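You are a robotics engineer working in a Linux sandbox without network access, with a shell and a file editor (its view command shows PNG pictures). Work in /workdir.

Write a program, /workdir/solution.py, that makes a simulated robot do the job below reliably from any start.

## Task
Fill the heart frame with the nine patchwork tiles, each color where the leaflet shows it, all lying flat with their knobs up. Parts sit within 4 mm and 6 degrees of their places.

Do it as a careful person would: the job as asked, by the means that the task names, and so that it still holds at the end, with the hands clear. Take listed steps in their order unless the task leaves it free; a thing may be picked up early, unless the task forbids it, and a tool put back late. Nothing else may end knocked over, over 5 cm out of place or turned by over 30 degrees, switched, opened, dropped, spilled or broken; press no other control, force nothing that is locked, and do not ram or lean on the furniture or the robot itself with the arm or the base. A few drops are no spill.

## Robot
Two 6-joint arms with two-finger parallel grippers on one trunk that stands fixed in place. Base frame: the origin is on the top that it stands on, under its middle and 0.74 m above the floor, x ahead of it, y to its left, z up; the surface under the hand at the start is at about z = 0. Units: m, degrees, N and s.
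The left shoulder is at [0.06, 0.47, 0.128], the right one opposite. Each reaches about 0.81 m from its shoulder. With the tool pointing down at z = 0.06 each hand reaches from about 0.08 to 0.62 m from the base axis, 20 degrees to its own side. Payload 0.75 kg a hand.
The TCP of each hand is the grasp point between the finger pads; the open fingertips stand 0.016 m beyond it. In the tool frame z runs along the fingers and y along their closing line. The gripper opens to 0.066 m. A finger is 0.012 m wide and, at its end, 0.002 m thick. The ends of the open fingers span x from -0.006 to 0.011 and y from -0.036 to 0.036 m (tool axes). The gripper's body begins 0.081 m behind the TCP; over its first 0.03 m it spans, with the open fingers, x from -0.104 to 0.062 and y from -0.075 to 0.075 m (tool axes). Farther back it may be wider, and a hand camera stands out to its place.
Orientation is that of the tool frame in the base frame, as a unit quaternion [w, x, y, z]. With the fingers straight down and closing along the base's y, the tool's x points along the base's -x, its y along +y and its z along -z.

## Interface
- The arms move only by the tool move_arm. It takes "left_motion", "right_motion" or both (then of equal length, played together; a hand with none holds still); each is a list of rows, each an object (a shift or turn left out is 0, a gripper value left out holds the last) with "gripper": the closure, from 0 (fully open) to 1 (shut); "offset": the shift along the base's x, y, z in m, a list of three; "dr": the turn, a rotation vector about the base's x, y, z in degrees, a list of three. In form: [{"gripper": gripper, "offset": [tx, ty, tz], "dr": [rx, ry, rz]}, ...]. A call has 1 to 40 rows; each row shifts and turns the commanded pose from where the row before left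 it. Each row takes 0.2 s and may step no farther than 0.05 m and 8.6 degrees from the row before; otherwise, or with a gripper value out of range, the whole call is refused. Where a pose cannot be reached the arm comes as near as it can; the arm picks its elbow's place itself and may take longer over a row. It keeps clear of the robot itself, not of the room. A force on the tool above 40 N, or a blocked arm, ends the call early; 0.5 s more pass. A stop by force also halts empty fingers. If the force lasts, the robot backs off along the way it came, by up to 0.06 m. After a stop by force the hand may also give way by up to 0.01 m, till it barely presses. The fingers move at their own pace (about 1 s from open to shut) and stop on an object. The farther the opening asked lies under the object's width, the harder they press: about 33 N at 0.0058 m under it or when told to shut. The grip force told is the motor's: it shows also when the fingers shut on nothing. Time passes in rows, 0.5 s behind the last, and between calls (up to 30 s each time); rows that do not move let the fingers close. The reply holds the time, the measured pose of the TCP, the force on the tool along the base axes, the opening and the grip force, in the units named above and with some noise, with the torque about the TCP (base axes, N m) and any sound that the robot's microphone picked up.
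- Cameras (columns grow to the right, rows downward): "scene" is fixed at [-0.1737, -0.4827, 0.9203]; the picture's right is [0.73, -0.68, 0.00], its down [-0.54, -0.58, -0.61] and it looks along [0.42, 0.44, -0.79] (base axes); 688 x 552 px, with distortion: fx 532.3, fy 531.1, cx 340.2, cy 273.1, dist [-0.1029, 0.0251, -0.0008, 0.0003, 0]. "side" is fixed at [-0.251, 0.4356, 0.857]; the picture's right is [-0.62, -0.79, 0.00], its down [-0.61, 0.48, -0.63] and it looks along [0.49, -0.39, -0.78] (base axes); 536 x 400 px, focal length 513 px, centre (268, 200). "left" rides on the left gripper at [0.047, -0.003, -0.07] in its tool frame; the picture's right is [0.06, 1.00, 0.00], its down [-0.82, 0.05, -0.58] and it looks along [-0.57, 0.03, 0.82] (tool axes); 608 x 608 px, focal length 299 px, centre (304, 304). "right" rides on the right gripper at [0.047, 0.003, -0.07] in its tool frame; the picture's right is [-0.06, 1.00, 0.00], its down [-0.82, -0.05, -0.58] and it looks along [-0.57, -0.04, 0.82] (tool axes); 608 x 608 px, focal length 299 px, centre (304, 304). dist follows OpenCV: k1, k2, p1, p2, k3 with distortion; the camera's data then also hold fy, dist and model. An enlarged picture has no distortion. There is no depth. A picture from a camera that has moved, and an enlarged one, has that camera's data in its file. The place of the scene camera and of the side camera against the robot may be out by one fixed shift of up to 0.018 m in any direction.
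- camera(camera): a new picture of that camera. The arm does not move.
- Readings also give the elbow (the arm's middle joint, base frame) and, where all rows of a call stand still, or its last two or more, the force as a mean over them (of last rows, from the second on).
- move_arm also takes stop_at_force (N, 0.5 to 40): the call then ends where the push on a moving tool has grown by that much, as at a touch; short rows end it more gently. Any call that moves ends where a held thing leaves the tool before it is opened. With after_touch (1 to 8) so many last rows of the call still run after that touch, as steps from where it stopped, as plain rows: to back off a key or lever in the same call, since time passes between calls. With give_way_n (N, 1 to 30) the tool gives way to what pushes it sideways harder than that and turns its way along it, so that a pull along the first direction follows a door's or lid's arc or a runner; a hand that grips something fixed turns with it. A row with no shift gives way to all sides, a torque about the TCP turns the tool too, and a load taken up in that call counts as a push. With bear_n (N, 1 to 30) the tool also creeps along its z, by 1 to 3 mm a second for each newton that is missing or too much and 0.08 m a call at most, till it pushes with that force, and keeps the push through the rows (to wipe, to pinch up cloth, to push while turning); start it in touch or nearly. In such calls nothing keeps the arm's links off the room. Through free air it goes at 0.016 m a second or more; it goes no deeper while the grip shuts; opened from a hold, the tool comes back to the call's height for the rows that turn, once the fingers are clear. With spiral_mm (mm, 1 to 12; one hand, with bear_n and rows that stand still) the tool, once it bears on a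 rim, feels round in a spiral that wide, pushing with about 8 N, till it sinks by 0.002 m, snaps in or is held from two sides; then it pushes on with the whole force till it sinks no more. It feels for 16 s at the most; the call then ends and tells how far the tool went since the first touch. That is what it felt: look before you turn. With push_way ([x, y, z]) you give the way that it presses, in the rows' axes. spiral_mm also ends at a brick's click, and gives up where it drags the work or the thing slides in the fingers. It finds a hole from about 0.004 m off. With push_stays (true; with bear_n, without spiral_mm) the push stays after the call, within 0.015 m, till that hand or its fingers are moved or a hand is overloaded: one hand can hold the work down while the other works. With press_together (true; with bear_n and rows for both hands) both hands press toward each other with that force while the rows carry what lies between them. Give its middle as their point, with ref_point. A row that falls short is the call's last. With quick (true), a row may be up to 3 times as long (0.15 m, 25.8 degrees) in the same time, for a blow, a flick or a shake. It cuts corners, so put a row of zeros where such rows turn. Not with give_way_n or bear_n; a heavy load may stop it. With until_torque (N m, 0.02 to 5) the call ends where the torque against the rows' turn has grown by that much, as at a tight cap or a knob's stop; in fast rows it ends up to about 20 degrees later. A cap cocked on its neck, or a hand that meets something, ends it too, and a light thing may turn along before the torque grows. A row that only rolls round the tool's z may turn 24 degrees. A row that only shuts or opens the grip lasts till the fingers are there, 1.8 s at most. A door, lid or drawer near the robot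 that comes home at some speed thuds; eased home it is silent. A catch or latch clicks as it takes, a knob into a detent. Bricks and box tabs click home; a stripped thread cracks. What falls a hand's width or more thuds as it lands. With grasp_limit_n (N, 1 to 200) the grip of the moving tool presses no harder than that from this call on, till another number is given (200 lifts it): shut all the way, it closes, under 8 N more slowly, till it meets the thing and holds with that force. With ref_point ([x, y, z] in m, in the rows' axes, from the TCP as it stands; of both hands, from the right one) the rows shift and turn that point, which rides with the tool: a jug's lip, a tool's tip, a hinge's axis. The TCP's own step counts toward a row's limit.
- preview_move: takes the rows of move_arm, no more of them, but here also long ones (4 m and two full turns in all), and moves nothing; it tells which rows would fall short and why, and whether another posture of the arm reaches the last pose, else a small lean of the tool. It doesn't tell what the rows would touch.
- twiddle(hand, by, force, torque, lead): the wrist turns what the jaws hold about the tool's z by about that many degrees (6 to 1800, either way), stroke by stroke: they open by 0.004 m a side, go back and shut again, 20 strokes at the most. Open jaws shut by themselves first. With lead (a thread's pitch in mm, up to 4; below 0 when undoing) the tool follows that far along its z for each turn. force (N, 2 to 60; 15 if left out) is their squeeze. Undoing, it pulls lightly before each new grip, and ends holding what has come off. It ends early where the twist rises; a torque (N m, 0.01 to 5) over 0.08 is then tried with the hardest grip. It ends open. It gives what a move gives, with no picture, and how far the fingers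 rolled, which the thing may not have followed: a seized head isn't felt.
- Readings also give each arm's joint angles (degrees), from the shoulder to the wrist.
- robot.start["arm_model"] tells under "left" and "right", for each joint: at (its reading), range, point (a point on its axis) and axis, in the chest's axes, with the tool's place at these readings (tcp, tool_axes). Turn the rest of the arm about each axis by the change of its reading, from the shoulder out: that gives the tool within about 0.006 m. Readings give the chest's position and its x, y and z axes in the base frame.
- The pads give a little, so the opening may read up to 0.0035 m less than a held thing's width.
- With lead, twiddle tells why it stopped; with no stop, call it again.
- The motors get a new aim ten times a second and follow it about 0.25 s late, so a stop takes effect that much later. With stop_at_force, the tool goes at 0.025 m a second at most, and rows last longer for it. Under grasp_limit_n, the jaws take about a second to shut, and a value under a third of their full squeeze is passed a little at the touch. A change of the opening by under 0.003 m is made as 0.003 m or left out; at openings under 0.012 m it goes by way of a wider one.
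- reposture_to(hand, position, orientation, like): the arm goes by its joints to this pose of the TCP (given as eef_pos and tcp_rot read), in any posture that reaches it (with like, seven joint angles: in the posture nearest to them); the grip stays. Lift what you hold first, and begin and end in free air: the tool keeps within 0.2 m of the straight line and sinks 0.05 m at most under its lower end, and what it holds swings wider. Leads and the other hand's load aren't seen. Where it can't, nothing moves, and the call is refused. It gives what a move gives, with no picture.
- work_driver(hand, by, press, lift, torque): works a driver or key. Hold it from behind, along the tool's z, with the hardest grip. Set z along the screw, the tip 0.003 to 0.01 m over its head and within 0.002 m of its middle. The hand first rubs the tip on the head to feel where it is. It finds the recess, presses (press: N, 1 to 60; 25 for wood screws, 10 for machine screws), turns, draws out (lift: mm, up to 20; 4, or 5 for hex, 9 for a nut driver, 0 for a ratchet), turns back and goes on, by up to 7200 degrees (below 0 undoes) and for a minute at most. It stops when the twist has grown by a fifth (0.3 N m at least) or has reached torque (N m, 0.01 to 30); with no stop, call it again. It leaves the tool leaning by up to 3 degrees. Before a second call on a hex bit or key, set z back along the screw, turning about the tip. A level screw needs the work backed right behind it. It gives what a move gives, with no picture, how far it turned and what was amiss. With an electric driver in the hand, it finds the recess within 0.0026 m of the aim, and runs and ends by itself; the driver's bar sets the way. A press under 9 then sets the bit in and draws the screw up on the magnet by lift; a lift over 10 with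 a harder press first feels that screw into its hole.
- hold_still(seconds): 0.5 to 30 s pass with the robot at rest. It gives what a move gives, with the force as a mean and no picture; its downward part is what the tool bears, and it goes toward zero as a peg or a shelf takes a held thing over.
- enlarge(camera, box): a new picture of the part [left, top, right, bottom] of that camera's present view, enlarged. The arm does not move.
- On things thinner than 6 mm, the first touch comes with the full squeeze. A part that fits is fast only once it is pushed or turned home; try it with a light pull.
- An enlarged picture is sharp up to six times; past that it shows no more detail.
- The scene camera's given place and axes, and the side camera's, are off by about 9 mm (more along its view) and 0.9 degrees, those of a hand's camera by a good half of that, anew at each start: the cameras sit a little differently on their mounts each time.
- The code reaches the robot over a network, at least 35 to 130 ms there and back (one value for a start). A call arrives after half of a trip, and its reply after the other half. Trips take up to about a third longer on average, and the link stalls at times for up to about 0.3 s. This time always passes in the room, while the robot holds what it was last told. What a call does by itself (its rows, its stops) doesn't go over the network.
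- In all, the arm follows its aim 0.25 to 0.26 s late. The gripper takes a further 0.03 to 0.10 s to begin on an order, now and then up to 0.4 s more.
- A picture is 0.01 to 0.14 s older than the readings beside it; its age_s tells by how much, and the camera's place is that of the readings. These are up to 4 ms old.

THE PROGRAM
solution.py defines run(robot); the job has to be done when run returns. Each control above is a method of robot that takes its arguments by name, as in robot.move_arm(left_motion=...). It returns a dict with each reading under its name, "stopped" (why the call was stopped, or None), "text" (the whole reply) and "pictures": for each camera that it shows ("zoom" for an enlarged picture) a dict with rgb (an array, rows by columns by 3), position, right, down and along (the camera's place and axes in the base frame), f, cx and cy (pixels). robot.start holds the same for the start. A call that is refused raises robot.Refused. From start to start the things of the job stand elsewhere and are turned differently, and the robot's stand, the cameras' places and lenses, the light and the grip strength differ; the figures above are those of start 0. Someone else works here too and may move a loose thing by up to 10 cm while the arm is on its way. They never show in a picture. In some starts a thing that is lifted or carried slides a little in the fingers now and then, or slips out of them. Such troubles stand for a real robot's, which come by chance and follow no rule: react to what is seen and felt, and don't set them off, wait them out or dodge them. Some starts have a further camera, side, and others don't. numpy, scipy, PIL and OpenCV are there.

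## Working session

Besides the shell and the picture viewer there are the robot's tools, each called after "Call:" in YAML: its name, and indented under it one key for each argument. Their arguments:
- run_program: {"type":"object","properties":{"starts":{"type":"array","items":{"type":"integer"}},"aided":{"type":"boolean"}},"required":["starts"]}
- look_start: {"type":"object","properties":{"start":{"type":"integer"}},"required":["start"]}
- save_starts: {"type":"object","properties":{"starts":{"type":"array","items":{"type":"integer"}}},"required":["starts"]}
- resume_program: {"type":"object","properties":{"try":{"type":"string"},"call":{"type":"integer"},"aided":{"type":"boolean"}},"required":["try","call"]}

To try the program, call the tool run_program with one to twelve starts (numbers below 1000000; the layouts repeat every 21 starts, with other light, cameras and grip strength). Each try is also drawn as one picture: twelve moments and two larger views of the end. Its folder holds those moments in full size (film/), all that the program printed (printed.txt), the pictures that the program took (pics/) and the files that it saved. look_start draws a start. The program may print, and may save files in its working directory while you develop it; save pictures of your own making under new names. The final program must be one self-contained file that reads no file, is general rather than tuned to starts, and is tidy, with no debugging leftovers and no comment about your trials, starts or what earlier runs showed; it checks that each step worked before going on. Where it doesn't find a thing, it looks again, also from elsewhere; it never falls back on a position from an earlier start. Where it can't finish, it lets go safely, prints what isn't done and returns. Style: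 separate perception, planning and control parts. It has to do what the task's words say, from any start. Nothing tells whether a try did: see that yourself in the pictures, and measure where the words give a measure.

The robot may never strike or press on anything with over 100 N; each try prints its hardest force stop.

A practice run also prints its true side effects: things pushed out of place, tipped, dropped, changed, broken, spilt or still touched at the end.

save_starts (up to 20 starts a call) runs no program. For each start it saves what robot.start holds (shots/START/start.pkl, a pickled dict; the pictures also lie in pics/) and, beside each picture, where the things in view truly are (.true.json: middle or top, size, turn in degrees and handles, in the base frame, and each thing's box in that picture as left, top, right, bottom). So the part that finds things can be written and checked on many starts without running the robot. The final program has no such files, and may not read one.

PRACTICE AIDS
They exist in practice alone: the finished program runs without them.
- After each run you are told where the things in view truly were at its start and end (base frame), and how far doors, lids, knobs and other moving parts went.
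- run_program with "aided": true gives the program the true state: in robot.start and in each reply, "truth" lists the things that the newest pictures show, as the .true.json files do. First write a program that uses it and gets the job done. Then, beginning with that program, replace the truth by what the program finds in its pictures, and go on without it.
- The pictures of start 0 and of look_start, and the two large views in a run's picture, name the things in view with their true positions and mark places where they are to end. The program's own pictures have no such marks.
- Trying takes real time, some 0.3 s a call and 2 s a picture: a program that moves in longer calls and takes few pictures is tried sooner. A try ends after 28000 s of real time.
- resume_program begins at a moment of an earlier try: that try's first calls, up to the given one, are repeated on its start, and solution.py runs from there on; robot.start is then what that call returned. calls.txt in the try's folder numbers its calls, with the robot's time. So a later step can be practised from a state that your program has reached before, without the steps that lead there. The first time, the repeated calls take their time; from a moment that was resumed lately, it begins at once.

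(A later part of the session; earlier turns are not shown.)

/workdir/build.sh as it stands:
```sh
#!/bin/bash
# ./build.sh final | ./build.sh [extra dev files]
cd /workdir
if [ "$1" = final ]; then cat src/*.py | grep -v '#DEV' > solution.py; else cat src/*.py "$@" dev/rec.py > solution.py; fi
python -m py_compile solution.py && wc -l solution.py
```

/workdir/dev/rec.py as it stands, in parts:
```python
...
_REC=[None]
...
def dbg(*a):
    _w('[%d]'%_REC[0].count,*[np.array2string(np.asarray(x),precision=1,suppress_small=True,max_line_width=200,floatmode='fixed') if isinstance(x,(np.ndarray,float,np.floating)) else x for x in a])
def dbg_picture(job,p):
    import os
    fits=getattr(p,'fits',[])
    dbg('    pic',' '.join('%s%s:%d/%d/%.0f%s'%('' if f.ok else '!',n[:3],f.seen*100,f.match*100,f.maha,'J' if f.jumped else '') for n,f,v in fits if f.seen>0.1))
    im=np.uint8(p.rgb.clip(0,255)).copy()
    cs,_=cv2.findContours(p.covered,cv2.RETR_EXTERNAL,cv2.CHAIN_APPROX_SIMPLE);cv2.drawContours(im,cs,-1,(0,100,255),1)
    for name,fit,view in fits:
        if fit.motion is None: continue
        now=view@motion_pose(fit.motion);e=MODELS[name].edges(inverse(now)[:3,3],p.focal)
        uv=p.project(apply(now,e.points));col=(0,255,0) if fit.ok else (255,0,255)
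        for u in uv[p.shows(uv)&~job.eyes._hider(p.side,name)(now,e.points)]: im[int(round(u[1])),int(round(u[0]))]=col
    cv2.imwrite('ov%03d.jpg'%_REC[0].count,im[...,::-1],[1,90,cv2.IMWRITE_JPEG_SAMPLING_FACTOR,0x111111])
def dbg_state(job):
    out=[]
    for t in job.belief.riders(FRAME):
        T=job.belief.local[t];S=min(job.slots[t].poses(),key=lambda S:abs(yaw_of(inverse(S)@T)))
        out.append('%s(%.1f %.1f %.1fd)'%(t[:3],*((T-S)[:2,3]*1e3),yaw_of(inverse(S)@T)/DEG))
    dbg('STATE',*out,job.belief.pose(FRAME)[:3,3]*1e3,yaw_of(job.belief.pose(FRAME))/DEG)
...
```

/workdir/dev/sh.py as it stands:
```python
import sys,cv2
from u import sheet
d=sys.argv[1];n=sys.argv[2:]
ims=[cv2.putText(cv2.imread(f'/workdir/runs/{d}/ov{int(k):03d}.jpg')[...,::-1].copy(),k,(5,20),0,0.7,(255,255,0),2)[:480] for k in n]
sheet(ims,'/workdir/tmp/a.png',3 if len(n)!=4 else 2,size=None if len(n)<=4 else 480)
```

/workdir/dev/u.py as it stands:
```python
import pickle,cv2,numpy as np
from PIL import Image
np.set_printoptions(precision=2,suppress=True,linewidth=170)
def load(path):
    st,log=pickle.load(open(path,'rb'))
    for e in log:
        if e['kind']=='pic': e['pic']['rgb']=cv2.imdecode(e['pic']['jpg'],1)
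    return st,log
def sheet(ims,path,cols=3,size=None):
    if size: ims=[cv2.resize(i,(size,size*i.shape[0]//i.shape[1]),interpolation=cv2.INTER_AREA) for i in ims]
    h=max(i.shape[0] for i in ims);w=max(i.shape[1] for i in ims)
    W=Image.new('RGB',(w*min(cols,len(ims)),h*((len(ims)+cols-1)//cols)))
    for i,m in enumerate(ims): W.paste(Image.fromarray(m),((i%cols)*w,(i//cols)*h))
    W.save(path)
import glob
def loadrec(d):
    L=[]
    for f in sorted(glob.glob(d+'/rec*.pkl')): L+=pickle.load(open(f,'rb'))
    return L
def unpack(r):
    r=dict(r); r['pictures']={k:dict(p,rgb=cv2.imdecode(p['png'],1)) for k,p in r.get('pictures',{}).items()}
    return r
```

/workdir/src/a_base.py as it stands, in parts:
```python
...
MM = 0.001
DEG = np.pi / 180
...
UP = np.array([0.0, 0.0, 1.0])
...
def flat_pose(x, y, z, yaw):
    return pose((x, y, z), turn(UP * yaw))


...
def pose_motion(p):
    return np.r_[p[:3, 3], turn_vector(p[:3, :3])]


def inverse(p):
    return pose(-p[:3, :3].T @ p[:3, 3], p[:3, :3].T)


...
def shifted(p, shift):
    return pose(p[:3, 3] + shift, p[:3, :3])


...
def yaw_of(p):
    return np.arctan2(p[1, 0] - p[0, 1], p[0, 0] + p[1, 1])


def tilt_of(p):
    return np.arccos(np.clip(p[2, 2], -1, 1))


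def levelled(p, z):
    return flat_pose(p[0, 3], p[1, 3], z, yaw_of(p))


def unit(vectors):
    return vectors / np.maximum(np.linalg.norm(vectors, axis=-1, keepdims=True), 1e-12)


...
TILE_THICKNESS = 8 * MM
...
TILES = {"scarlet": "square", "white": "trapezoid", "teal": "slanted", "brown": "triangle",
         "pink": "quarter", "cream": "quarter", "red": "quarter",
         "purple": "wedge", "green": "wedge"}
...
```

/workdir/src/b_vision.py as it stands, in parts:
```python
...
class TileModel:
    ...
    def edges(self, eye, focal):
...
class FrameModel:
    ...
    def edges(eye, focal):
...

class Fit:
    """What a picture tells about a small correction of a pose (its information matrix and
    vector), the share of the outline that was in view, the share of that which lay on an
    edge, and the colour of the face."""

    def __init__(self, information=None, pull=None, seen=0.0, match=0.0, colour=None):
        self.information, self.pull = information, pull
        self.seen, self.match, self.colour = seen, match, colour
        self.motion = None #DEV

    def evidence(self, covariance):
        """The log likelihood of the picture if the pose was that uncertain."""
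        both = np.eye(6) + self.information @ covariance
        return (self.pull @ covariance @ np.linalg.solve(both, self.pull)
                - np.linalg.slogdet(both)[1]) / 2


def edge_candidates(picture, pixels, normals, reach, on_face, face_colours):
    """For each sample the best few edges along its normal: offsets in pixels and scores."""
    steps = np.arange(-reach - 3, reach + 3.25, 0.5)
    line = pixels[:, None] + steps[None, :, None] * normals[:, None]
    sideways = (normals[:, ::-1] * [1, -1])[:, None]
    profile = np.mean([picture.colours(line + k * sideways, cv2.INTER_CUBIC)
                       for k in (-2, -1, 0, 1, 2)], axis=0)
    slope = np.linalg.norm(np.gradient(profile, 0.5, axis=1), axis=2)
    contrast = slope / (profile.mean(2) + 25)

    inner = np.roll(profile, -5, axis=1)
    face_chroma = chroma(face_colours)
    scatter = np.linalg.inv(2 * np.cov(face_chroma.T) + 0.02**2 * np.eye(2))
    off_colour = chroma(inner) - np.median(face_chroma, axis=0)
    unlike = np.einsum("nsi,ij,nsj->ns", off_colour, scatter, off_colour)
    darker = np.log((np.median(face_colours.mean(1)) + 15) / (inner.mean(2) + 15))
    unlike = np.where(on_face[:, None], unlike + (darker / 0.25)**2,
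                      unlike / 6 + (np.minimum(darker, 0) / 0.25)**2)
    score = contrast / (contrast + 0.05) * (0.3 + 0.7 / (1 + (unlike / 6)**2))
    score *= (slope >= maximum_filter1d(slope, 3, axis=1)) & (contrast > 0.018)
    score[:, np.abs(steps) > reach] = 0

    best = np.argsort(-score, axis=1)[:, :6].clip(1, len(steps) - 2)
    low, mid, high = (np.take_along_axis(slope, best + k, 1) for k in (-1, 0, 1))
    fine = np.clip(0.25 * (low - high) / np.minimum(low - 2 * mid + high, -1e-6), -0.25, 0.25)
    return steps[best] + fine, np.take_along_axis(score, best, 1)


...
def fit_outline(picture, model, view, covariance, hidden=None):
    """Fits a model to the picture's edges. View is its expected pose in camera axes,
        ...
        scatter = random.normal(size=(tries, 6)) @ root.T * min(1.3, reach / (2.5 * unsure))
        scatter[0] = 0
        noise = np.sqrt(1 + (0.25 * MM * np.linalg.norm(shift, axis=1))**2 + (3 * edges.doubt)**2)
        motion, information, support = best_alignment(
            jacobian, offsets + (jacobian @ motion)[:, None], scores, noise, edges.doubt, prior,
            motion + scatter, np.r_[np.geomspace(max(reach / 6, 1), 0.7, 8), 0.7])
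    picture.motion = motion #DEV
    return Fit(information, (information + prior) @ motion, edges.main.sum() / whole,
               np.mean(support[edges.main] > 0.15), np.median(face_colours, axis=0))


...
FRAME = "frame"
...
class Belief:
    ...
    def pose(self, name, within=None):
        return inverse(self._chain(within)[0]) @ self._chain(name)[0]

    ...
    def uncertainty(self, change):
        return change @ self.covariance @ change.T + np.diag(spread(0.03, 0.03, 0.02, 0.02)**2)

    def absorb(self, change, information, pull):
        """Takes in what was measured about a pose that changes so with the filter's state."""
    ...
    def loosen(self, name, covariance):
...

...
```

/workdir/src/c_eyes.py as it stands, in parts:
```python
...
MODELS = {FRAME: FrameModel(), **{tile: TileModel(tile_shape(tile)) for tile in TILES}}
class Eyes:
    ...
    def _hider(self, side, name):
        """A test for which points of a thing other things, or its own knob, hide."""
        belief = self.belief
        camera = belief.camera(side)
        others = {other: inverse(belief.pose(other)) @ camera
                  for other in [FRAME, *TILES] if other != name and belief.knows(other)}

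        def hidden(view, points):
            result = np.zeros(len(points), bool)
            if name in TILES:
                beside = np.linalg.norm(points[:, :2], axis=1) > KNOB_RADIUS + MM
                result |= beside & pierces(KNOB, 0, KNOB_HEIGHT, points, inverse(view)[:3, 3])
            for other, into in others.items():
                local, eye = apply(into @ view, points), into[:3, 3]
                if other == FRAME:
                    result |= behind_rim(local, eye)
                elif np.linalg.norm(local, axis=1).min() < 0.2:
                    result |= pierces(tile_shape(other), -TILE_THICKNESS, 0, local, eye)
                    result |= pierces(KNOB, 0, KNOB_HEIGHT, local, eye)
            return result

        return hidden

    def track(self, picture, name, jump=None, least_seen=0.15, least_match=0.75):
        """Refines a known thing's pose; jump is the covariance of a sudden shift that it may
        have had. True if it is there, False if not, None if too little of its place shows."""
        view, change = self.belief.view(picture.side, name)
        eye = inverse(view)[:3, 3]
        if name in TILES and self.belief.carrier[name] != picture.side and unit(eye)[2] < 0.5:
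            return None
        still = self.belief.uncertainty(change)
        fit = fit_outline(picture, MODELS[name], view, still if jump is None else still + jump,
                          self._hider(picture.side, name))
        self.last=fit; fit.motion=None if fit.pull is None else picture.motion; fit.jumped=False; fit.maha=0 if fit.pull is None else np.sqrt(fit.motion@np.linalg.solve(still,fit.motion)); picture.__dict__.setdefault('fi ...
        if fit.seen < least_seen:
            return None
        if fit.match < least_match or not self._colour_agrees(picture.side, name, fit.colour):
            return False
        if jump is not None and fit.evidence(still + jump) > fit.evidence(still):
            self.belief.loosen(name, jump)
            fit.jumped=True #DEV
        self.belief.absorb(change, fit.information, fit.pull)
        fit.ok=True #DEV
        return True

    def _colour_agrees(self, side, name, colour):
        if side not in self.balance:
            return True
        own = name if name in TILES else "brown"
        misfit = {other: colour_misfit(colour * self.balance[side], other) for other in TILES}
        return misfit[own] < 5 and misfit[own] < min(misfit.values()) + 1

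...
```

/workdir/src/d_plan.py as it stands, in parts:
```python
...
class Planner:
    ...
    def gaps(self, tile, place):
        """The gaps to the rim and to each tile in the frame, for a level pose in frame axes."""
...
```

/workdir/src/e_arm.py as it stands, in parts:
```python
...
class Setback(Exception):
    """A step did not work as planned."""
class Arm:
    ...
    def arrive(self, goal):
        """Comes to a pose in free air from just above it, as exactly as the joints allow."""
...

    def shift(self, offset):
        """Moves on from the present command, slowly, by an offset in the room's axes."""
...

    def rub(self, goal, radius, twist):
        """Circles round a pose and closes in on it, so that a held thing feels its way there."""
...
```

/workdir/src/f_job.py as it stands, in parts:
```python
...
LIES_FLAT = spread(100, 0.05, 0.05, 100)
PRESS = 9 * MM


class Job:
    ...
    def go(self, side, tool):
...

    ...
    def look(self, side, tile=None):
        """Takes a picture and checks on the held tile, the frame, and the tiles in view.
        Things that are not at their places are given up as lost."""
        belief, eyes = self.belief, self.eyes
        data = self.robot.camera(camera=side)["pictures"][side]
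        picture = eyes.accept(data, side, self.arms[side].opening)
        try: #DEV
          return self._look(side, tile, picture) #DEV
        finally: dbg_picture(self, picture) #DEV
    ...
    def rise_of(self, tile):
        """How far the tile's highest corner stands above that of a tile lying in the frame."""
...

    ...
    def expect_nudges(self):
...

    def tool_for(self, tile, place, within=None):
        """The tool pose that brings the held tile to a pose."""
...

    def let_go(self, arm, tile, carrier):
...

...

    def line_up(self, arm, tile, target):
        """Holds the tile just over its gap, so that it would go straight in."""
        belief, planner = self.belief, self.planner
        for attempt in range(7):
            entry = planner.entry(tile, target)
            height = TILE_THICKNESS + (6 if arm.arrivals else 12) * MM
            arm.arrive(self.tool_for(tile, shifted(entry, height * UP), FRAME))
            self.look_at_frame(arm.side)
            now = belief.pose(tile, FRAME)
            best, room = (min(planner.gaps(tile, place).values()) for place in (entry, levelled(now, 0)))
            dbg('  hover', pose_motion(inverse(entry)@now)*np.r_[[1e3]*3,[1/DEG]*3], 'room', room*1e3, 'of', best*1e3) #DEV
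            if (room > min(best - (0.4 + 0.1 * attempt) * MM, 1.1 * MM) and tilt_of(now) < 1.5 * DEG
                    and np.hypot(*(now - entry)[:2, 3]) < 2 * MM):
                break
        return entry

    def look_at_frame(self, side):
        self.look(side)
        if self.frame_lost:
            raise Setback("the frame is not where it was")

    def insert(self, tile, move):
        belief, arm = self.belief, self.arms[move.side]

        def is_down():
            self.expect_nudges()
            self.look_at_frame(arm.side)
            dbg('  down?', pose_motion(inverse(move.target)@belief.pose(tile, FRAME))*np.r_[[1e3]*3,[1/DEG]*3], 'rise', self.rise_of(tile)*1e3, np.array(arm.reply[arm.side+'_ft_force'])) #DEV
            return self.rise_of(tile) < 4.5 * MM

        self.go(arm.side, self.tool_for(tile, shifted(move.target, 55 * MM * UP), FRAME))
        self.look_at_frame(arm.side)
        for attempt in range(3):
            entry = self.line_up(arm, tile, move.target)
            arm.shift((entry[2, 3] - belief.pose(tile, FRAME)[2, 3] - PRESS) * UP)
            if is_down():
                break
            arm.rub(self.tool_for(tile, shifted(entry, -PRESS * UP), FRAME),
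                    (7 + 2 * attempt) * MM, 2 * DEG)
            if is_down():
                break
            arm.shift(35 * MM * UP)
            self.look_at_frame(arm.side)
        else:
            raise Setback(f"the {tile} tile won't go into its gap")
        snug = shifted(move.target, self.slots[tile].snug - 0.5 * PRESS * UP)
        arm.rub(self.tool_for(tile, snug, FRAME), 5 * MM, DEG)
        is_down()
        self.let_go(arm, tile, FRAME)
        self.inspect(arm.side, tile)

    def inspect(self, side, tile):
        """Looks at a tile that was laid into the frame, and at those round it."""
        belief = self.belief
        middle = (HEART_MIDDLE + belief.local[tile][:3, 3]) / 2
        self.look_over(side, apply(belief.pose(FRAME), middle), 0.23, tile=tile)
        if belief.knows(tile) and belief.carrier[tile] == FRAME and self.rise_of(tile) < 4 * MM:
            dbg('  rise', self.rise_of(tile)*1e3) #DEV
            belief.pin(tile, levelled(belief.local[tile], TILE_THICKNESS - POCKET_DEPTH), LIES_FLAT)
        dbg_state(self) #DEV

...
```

View /workdir/tmp/a.png

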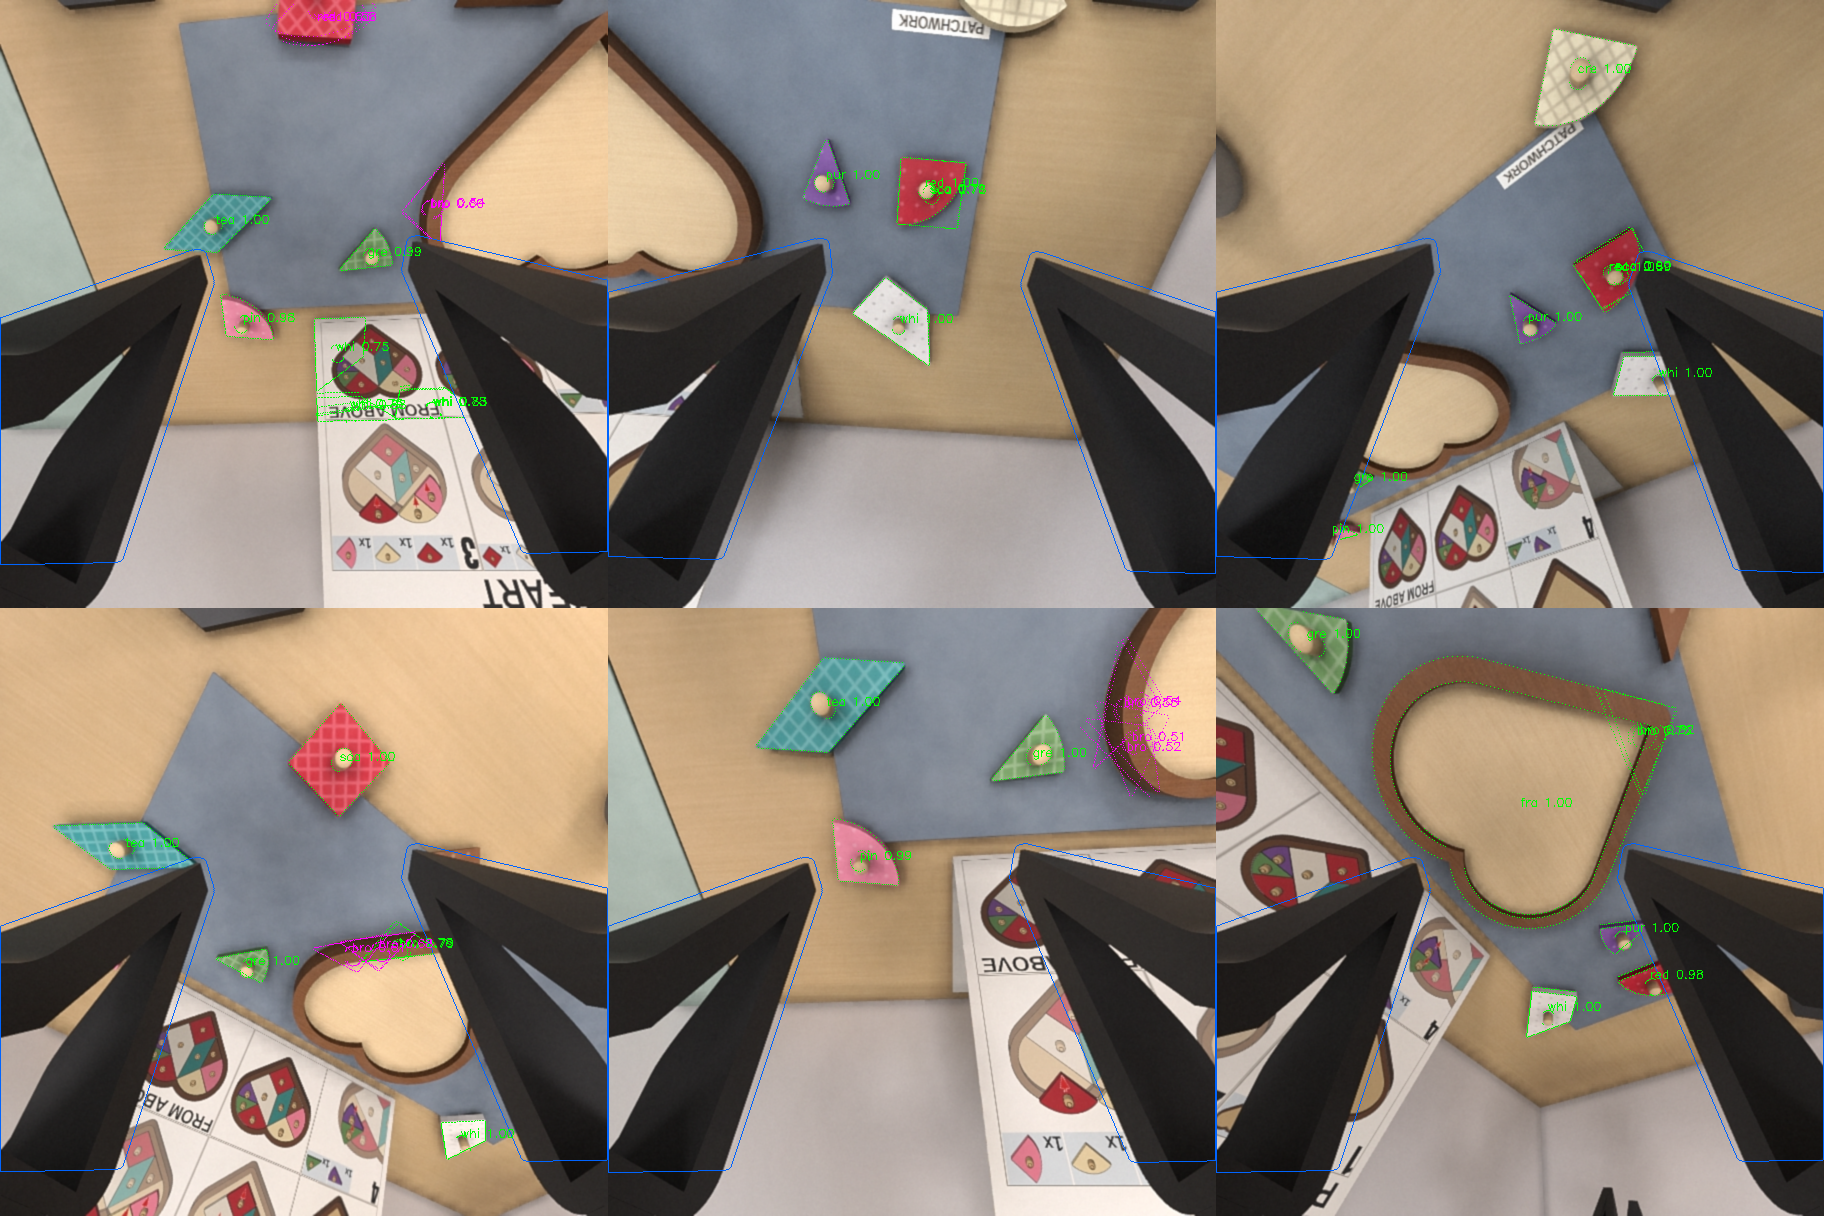

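```bash
cd /workdir && rm tmp/a.png; python dev/sh.py 009_start0 389 391 253 302
```

```text
(no output)
```

View /workdir/tmp/a.png

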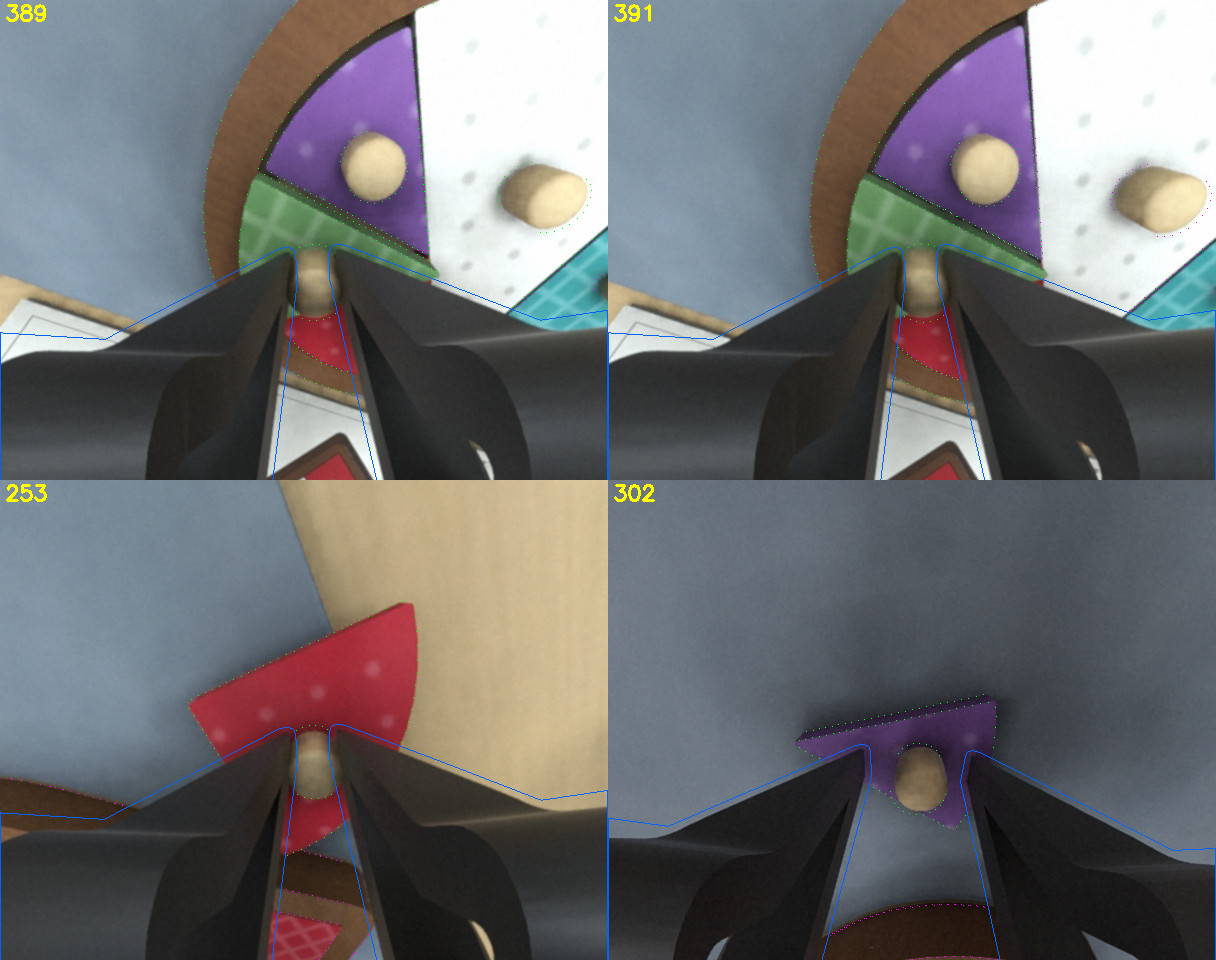

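```bash
cd /workdir && python - <<'EOF'
p='src/b_vision.py';s=open(p).read()
a=s.index('class Fit:');b=s.index('def edge_candidates')
s=s[:a]+'''class Fit:
    """What a picture tells about a small correction of a pose (its information matrix and
    vector), the share of the outline that was in view, the share of that which lay on an
    edge, how well the edges bear it out, and the colour of the face."""

    def __init__(self, information=None, pull=None, seen=0.0, match=0.0, support=0.0, colour=None):
        self.information, self.pull = information, pull
        self.seen, self.match, self.support, self.colour = seen, match, support, colour


'''+s[b:]
s=s.replace("np.mean(support[edges.main] > 0.15), np.median","np.mean(support[edges.main] > 0.15), support.mean(), np.median")
open(p,'w').write(s)

p='src/c_eyes.py';s=open(p).read()
a=s.index('        eye = inverse(view)[:3, 3]\n        if name in TILES and');b=s.index('    def _colour_agrees')
s=s[:a]+'''        still, hidden = self.belief.uncertainty(change), self._hider(picture.side, name)
        fit, jumped = fit_outline(picture, MODELS[name], view, still, hidden), False
        fit.motion=None if fit.pull is None else picture.motion; ratio=0 #DEV
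        if jump is not None:
            free = fit_outline(picture, MODELS[name], view, still + jump, hidden)
            free.motion=None if free.pull is None else picture.motion; ratio=free.support/max(fit.support,0.01) #DEV
            if free.support > 1.08 * fit.support:
                fit, jumped = free, True
        self.last=fit; fit.ratio=ratio; fit.jumped=jumped; fit.maha=0 if fit.pull is None else np.sqrt(fit.motion@np.linalg.solve(still,fit.motion)); picture.__dict__.setdefault('fits',[]).append((name,fit,view)); fit.ok=None #DEV
        if fit.seen < least_seen:
            return None
        fit.ok=False #DEV
        if fit.match < least_match or not self._colour_agrees(picture.side, name, fit.colour):
            return False
        if jumped:
            self.belief.loosen(name, jump)
        self.belief.absorb(change, fit.information, fit.pull)
        fit.ok=True #DEV
        return True

'''+s[b:]
s=s.replace('''        """A test for which points of a thing other things, or its own knob, hide."""''','''        """A test for which points of a thing are hidden, or seen at too flat an angle."""''')
s=s.replace("            result = np.zeros(len(points), bool)\n","            result = unit(inverse(view)[:3, 3] - points)[:, 2] < np.sin(26 * DEG)\n")
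open(p,'w').write(s)

p='src/f_job.py';s=open(p).read()
s=s.replace("        try: #DEV\n","        dbg_snap(self, side, tile) #DEV\n        try: #DEV\n")
a=s.index('    def line_up');b=s.index('    def inspect')
s=s[:a]+'''    def look_at_frame(self, side):
        self.look(side)
        if self.frame_lost:
            raise Setback("the frame is not where it was")

    def line_up(self, arm, tile, target):
        """Holds the tile just over its gap, so that it would go straight in."""
        belief, planner = self.belief, self.planner
        for attempt in range(7):
            entry = planner.entry(tile, target)
            arm.arrive(self.tool_for(tile, shifted(entry, (HOVER if arm.arrivals else 2 * HOVER) * UP), FRAME))
            self.look_at_frame(arm.side)
            now = belief.pose(tile, FRAME)
            best, room = (min(planner.gaps(tile, place).values()) for place in (entry, levelled(now, 0)))
            dbg('  hover', pose_motion(inverse(entry)@now)*np.r_[[1e3]*3,[1/DEG]*3], 'room', room*1e3, 'of', best*1e3, np.array(arm.reply[arm.side+'_ft_force'])) #DEV
            if (room > min(best - (0.3 + 0.15 * attempt) * MM, 1.1 * MM) and tilt_of(now) < 1.5 * DEG
                    and np.hypot(*(now - entry)[:2, 3]) < 2 * MM and now[2, 3] < 1.6 * HOVER):
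                break
        return entry

    def lower(self, arm, tile, entry, radius):
        """Lets the tile down into its gap, feeling round if it catches; tells if it went in."""
        def is_in():
            self.expect_nudges()
            self.look_at_frame(arm.side)
            dbg('  in?', pose_motion(inverse(entry)@self.belief.pose(tile, FRAME))*np.r_[[1e3]*3,[1/DEG]*3], 'rise', self.rise_of(tile)*1e3, np.array(arm.reply[arm.side+'_ft_force'])) #DEV
            return self.rise_of(tile) < 5 * MM

        for _ in range(2):
            if self.rise_of(tile) > 3.5 * MM:
                arm.shift(-self.rise_of(tile) * UP)
        if is_in():
            return True
        arm.rub(self.tool_for(tile, shifted(entry, 2 * MM * UP), FRAME), radius, 2 * DEG)
        return is_in()

    def settle(self, arm, tile, target):
        """Slides the tile up to its neighbours, to leave room for those still to come."""
        snug = shifted(target, self.slots[tile].snug)
        aim = shifted(snug, 3 * MM * UP)
        for _ in range(3):
            arm.rub(self.tool_for(tile, aim, FRAME), 4.5 * MM, DEG)
            self.expect_nudges()
            self.look_at_frame(arm.side)
            now = self.belief.pose(tile, FRAME)
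            off, twist = (snug - now)[:3, 3], yaw_of(inverse(now) @ snug)
            dbg('  settle', -off*1e3, -twist/DEG, 'rise', self.rise_of(tile)*1e3, np.array(arm.reply[arm.side+'_ft_force'])) #DEV
            if np.hypot(*off[:2]) < MM and abs(twist) < DEG and off[2] > -2.5 * MM:
                break
            aim = shifted(aim, off.clip(-3 * MM, 3 * MM)) @ flat_pose(0, 0, 0, twist)

    def insert(self, tile, move):
        arm = self.arms[move.side]
        self.go(arm.side, self.tool_for(tile, shifted(move.target, 55 * MM * UP), FRAME))
        self.look_at_frame(arm.side)
        for radius in (6 * MM, 8 * MM, 10 * MM):
            if self.lower(arm, tile, self.line_up(arm, tile, move.target), radius):
                break
            arm.shift(35 * MM * UP)
            self.look_at_frame(arm.side)
        else:
            raise Setback(f"the {tile} tile won't go into its gap")
        self.settle(arm, tile, move.target)
        self.let_go(arm, tile, FRAME)
        self.inspect(arm.side, tile)

'''+s[b:]
s=s.replace("PRESS = 9 * MM\n","HOVER = TILE_THICKNESS + 6 * MM\nPRESS = 7 * MM\n")
open(p,'w').write(s)

p='dev/rec.py';s=open(p).read()
s=s.replace("'J' if f.jumped else '') for n,f,v in fits if f.seen>0.1))","('J%.2f' if f.jumped else 'j%.2f')%f.ratio if f.ratio>1.03 else '') for n,f,v in fits if f.ok is not None))")
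s=s.replace("def dbg_state","""def dbg_snap(job,side,tile):
    d=dict(job.belief.__dict__);d.pop('linkages')
    _REC[0].log.append(('snap',{},_pk.loads(_pk.dumps(dict(n=_REC[0].count,belief=d,balance=job.eyes.balance,seated=job.eyes.seated,side=side,tile=tile,opening=job.arms[side].opening,lost=job.frame_lost)))))
def dbg_state""")
open(p,'w').write(s)
EOF
./build.sh; cat > dev/lg.sh <<'EOF'
#!/bin/bash
# compact log view
grep -v -e ' pic ' -e 'pick hover' -e ' grip' -e 'pick down' -e 'in hand' -e CARRY -e ']   rise' /workdir/runs/$1/log.txt | sed 's/  */ /g' | cut -c1-${2:-150}
EOF
chmod +x dev/lg.sh
```

```text
1776 solution.py
```

Call:
run_program:
  starts: [1,3,6,11]
  aided: true

```text
start 1: the program ran to its end; ended at 754 s after 330 calls; force stops 0; side effects: none; picture: runs/010_start1/film.png
truly, at the start (base frame, m): heart frame middle [0.325, -0.014, 0.024], turned -93.0 degrees; square tile middle [0.308, -0.239, 0.024], turned -134.0 degrees; trapezoid tile middle [0.502, 0.315, 0.023], turned 149.0 degrees; slanted tile middle [0.174, -0.346, 0.024], turned -92.0 degrees; triangle tile middle [0.209, 0.249, 0.024], turned -123.0 degrees; quarter tile middle [0.39, -0.392, 0.024], turned 148.0 degrees; quarter tile middle [0.218, 0.388, 0.021], turned 83.0 degrees; quarter tile middle [0.332, 0.339, 0.024], turned 2.0 degrees; wedge tile middle [0.412, -0.225, 0.024], turned -33.0 degrees; wedge tile middle [0.296, 0.183, 0.024], turned 88.0 degrees; patchwork project board middle [0.326, -0.015, 0.005], turned -93.0 degrees; patchwork leaflet middle [0.604, -0.007, 0.133], turned -92.0 degrees
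truly, at the end (base frame, m): heart frame middle [0.324, -0.014, 0.024], turned -93.0 degrees; square tile middle [0.263, -0.011, 0.044], turned 177.0 degrees; trapezoid tile middle [0.334, -0.063, 0.044], turned -93.0 degrees; slanted tile middle [0.337, 0.01, 0.044], turned 87.0 degrees; triangle tile middle [0.316, 0.06, 0.044], turned -93.0 degrees; quarter tile middle [0.366, 0.069, 0.044], turned -91.0 degrees; quarter tile middle [0.4, 0.034, 0.044], turned -92.0 degrees; quarter tile middle [0.396, -0.065, 0.044], turned -93.0 degrees; wedge tile middle [0.384, -0.101, 0.044], turned -92.0 degrees; wedge tile middle [0.332, -0.099, 0.044], turned -92.0 degrees; patchwork project board middle [0.326, -0.014, 0.005], turned -93.0 degrees
Not done: []
wall 752 cpu 53

start 3: the program ran to its end; ended at 893 s after 393 calls; force stops 0; side effects: none; picture: runs/010_start3/film.png
truly, at the start (base frame, m): heart frame middle [0.32, 0.007, 0.024], turned -92.0 degrees; square tile middle [0.283, -0.206, 0.024], turned 154.0 degrees; trapezoid tile middle [0.482, 0.366, 0.024], turned 34.0 degrees; slanted tile middle [0.172, -0.251, 0.024], turned 178.0 degrees; triangle tile middle [0.191, 0.225, 0.024], turned 81.0 degrees; quarter tile middle [0.442, -0.331, 0.024], turned -160.0 degrees; quarter tile middle [0.228, 0.341, 0.024], turned -137.0 degrees; quarter tile middle [0.326, 0.323, 0.024], turned -47.0 degrees; wedge tile middle [0.411, -0.202, 0.024], turned -32.0 degrees; wedge tile middle [0.315, 0.201, 0.024], turned -125.0 degrees; patchwork project board middle [0.321, 0.007, 0.005], turned -92.0 degrees; patchwork leaflet middle [0.598, 0.012, 0.133], turned -93.0 degrees
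truly, at the end (base frame, m): heart frame middle [0.32, 0.007, 0.024], turned -92.0 degrees; square tile middle [0.258, 0.01, 0.044], turned 178.0 degrees; trapezoid tile middle [0.329, -0.041, 0.044], turned -92.0 degrees; slanted tile middle [0.332, 0.032, 0.044], turned -92.0 degrees; triangle tile middle [0.311, 0.082, 0.044], turned -92.0 degrees; quarter tile middle [0.36, 0.091, 0.044], turned -91.0 degrees; quarter tile middle [0.396, 0.054, 0.044], turned -93.0 degrees; quarter tile middle [0.394, -0.044, 0.044], turned -92.0 degrees; wedge tile middle [0.38, -0.079, 0.044], turned -91.0 degrees; wedge tile middle [0.329, -0.077, 0.044], turned -91.0 degrees; patchwork project board middle [0.321, 0.007, 0.005], turned -92.0 degrees
Setback: the scarlet tile is not where it was
Not done: []
wall 877 cpu 58

start 6: the program ran to its end; ended at 634 s after 290 calls; force stops 0; side effects: none; picture: runs/010_start6/film.png
truly, at the start (base frame, m): heart frame middle [0.264, 0.023, 0.024], turned 167.0 degrees; square tile middle [0.335, -0.223, 0.024], turned -138.0 degrees; trapezoid tile middle [0.511, 0.263, 0.024], turned -52.0 degrees; slanted tile middle [0.204, -0.223, 0.024], turned 174.0 degrees; triangle tile middle [0.258, 0.245, 0.024], turned 116.0 degrees; quarter tile middle [0.387, -0.382, 0.024], turned -146.0 degrees; quarter tile middle [0.234, 0.348, 0.021], turned 2.0 degrees; quarter tile middle [0.396, 0.314, 0.024], turned -52.0 degrees; wedge tile middle [0.243, -0.385, 0.017], turned 135.0 degrees; wedge tile middle [0.493, 0.079, 0.024], turned 83.0 degrees; patchwork project board middle [0.366, 0.0, 0.005], turned -97.0 degrees; patchwork leaflet middle [0.631, -0.031, 0.133], turned -97.0 degrees
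truly, at the end (base frame, m): heart frame middle [0.264, 0.023, 0.024], turned 167.0 degrees; square tile middle [0.278, 0.082, 0.044], turned -13.0 degrees; trapezoid tile middle [0.214, 0.023, 0.044], turned 167.0 degrees; slanted tile middle [0.285, 0.005, 0.044], turned -13.0 degrees; triangle tile middle [0.338, 0.017, 0.044], turned 166.0 degrees; quarter tile middle [0.338, -0.034, 0.044], turned 167.0 degrees; quarter tile middle [0.295, -0.061, 0.044], turned 167.0 degrees; quarter tile middle [0.2, -0.039, 0.044], turned 168.0 degrees; wedge tile middle [0.166, -0.02, 0.044], turned 167.0 degrees; wedge tile middle [0.179, 0.029, 0.044], turned 167.0 degrees; patchwork project board middle [0.366, 0.0, 0.005], turned -97.0 degrees
Setback: the frame is not where it was
Setback: the green tile lies at another slant than it seemed
Not done: []
wall 640 cpu 42

start 11: the program ran to its end; ended at 13 s after 5 calls; force stops 0; side effects: none; picture: runs/010_start11/film.png
truly, at the start (base frame, m): heart frame middle [0.205, 0.043, 0.024], turned 85.0 degrees; square tile middle [0.306, -0.211, 0.024], turned -137.0 degrees; trapezoid tile middle [0.477, 0.276, 0.024], turned -51.0 degrees; slanted tile middle [0.147, -0.243, 0.023], turned -34.0 degrees; triangle tile middle [0.427, 0.092, 0.024], turned 9.0 degrees; quarter tile middle [0.431, -0.328, 0.024], turned 18.0 degrees; quarter tile middle [0.241, 0.382, 0.024], turned 114.0 degrees; quarter tile middle [0.362, 0.326, 0.024], turned -51.0 degrees; wedge tile middle [0.249, -0.354, 0.024], turned 107.0 degrees; wedge tile middle [0.353, 0.215, 0.024], turned 14.0 degrees; patchwork project board middle [0.335, 0.012, 0.005], turned -96.0 degrees; patchwork leaflet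 middle [0.6, -0.017, 0.133], turned -96.0 degrees
truly, at the end (base frame, m): heart frame middle [0.205, 0.043, 0.024], turned 85.0 degrees; square tile middle [0.306, -0.211, 0.024], turned -137.0 degrees; trapezoid tile middle [0.477, 0.276, 0.024], turned -51.0 degrees; slanted tile middle [0.147, -0.243, 0.023], turned -34.0 degrees; triangle tile middle [0.427, 0.092, 0.024], turned 9.0 degrees; quarter tile middle [0.431, -0.328, 0.024], turned 18.0 degrees; quarter tile middle [0.241, 0.382, 0.024], turned 114.0 degrees; quarter tile middle [0.362, 0.326, 0.024], turned -51.0 degrees; wedge tile middle [0.249, -0.354, 0.024], turned 107.0 degrees; wedge tile middle [0.353, 0.215, 0.024], turned 14.0 degrees; patchwork project board middle [0.335, 0.012, 0.005], turned -96.0 degrees; patchwork leaflet middle [0.6, -0.017, 0.133], turned -96.0 degrees
CRASH ValueError('cannot reshape array of size 0 into shape (0,newaxis,2)') [('run', 1709), ('run', 1700), ('search', 1473), ('look_over', 1451), ('discover', 1460), ('find_tiles', 989), ('<genexpr>', 989), ('_confirm', 947), ('_is_whole_tile', 965), ('share', 957), ('colours', 342)]
wall 17 cpu 5
```

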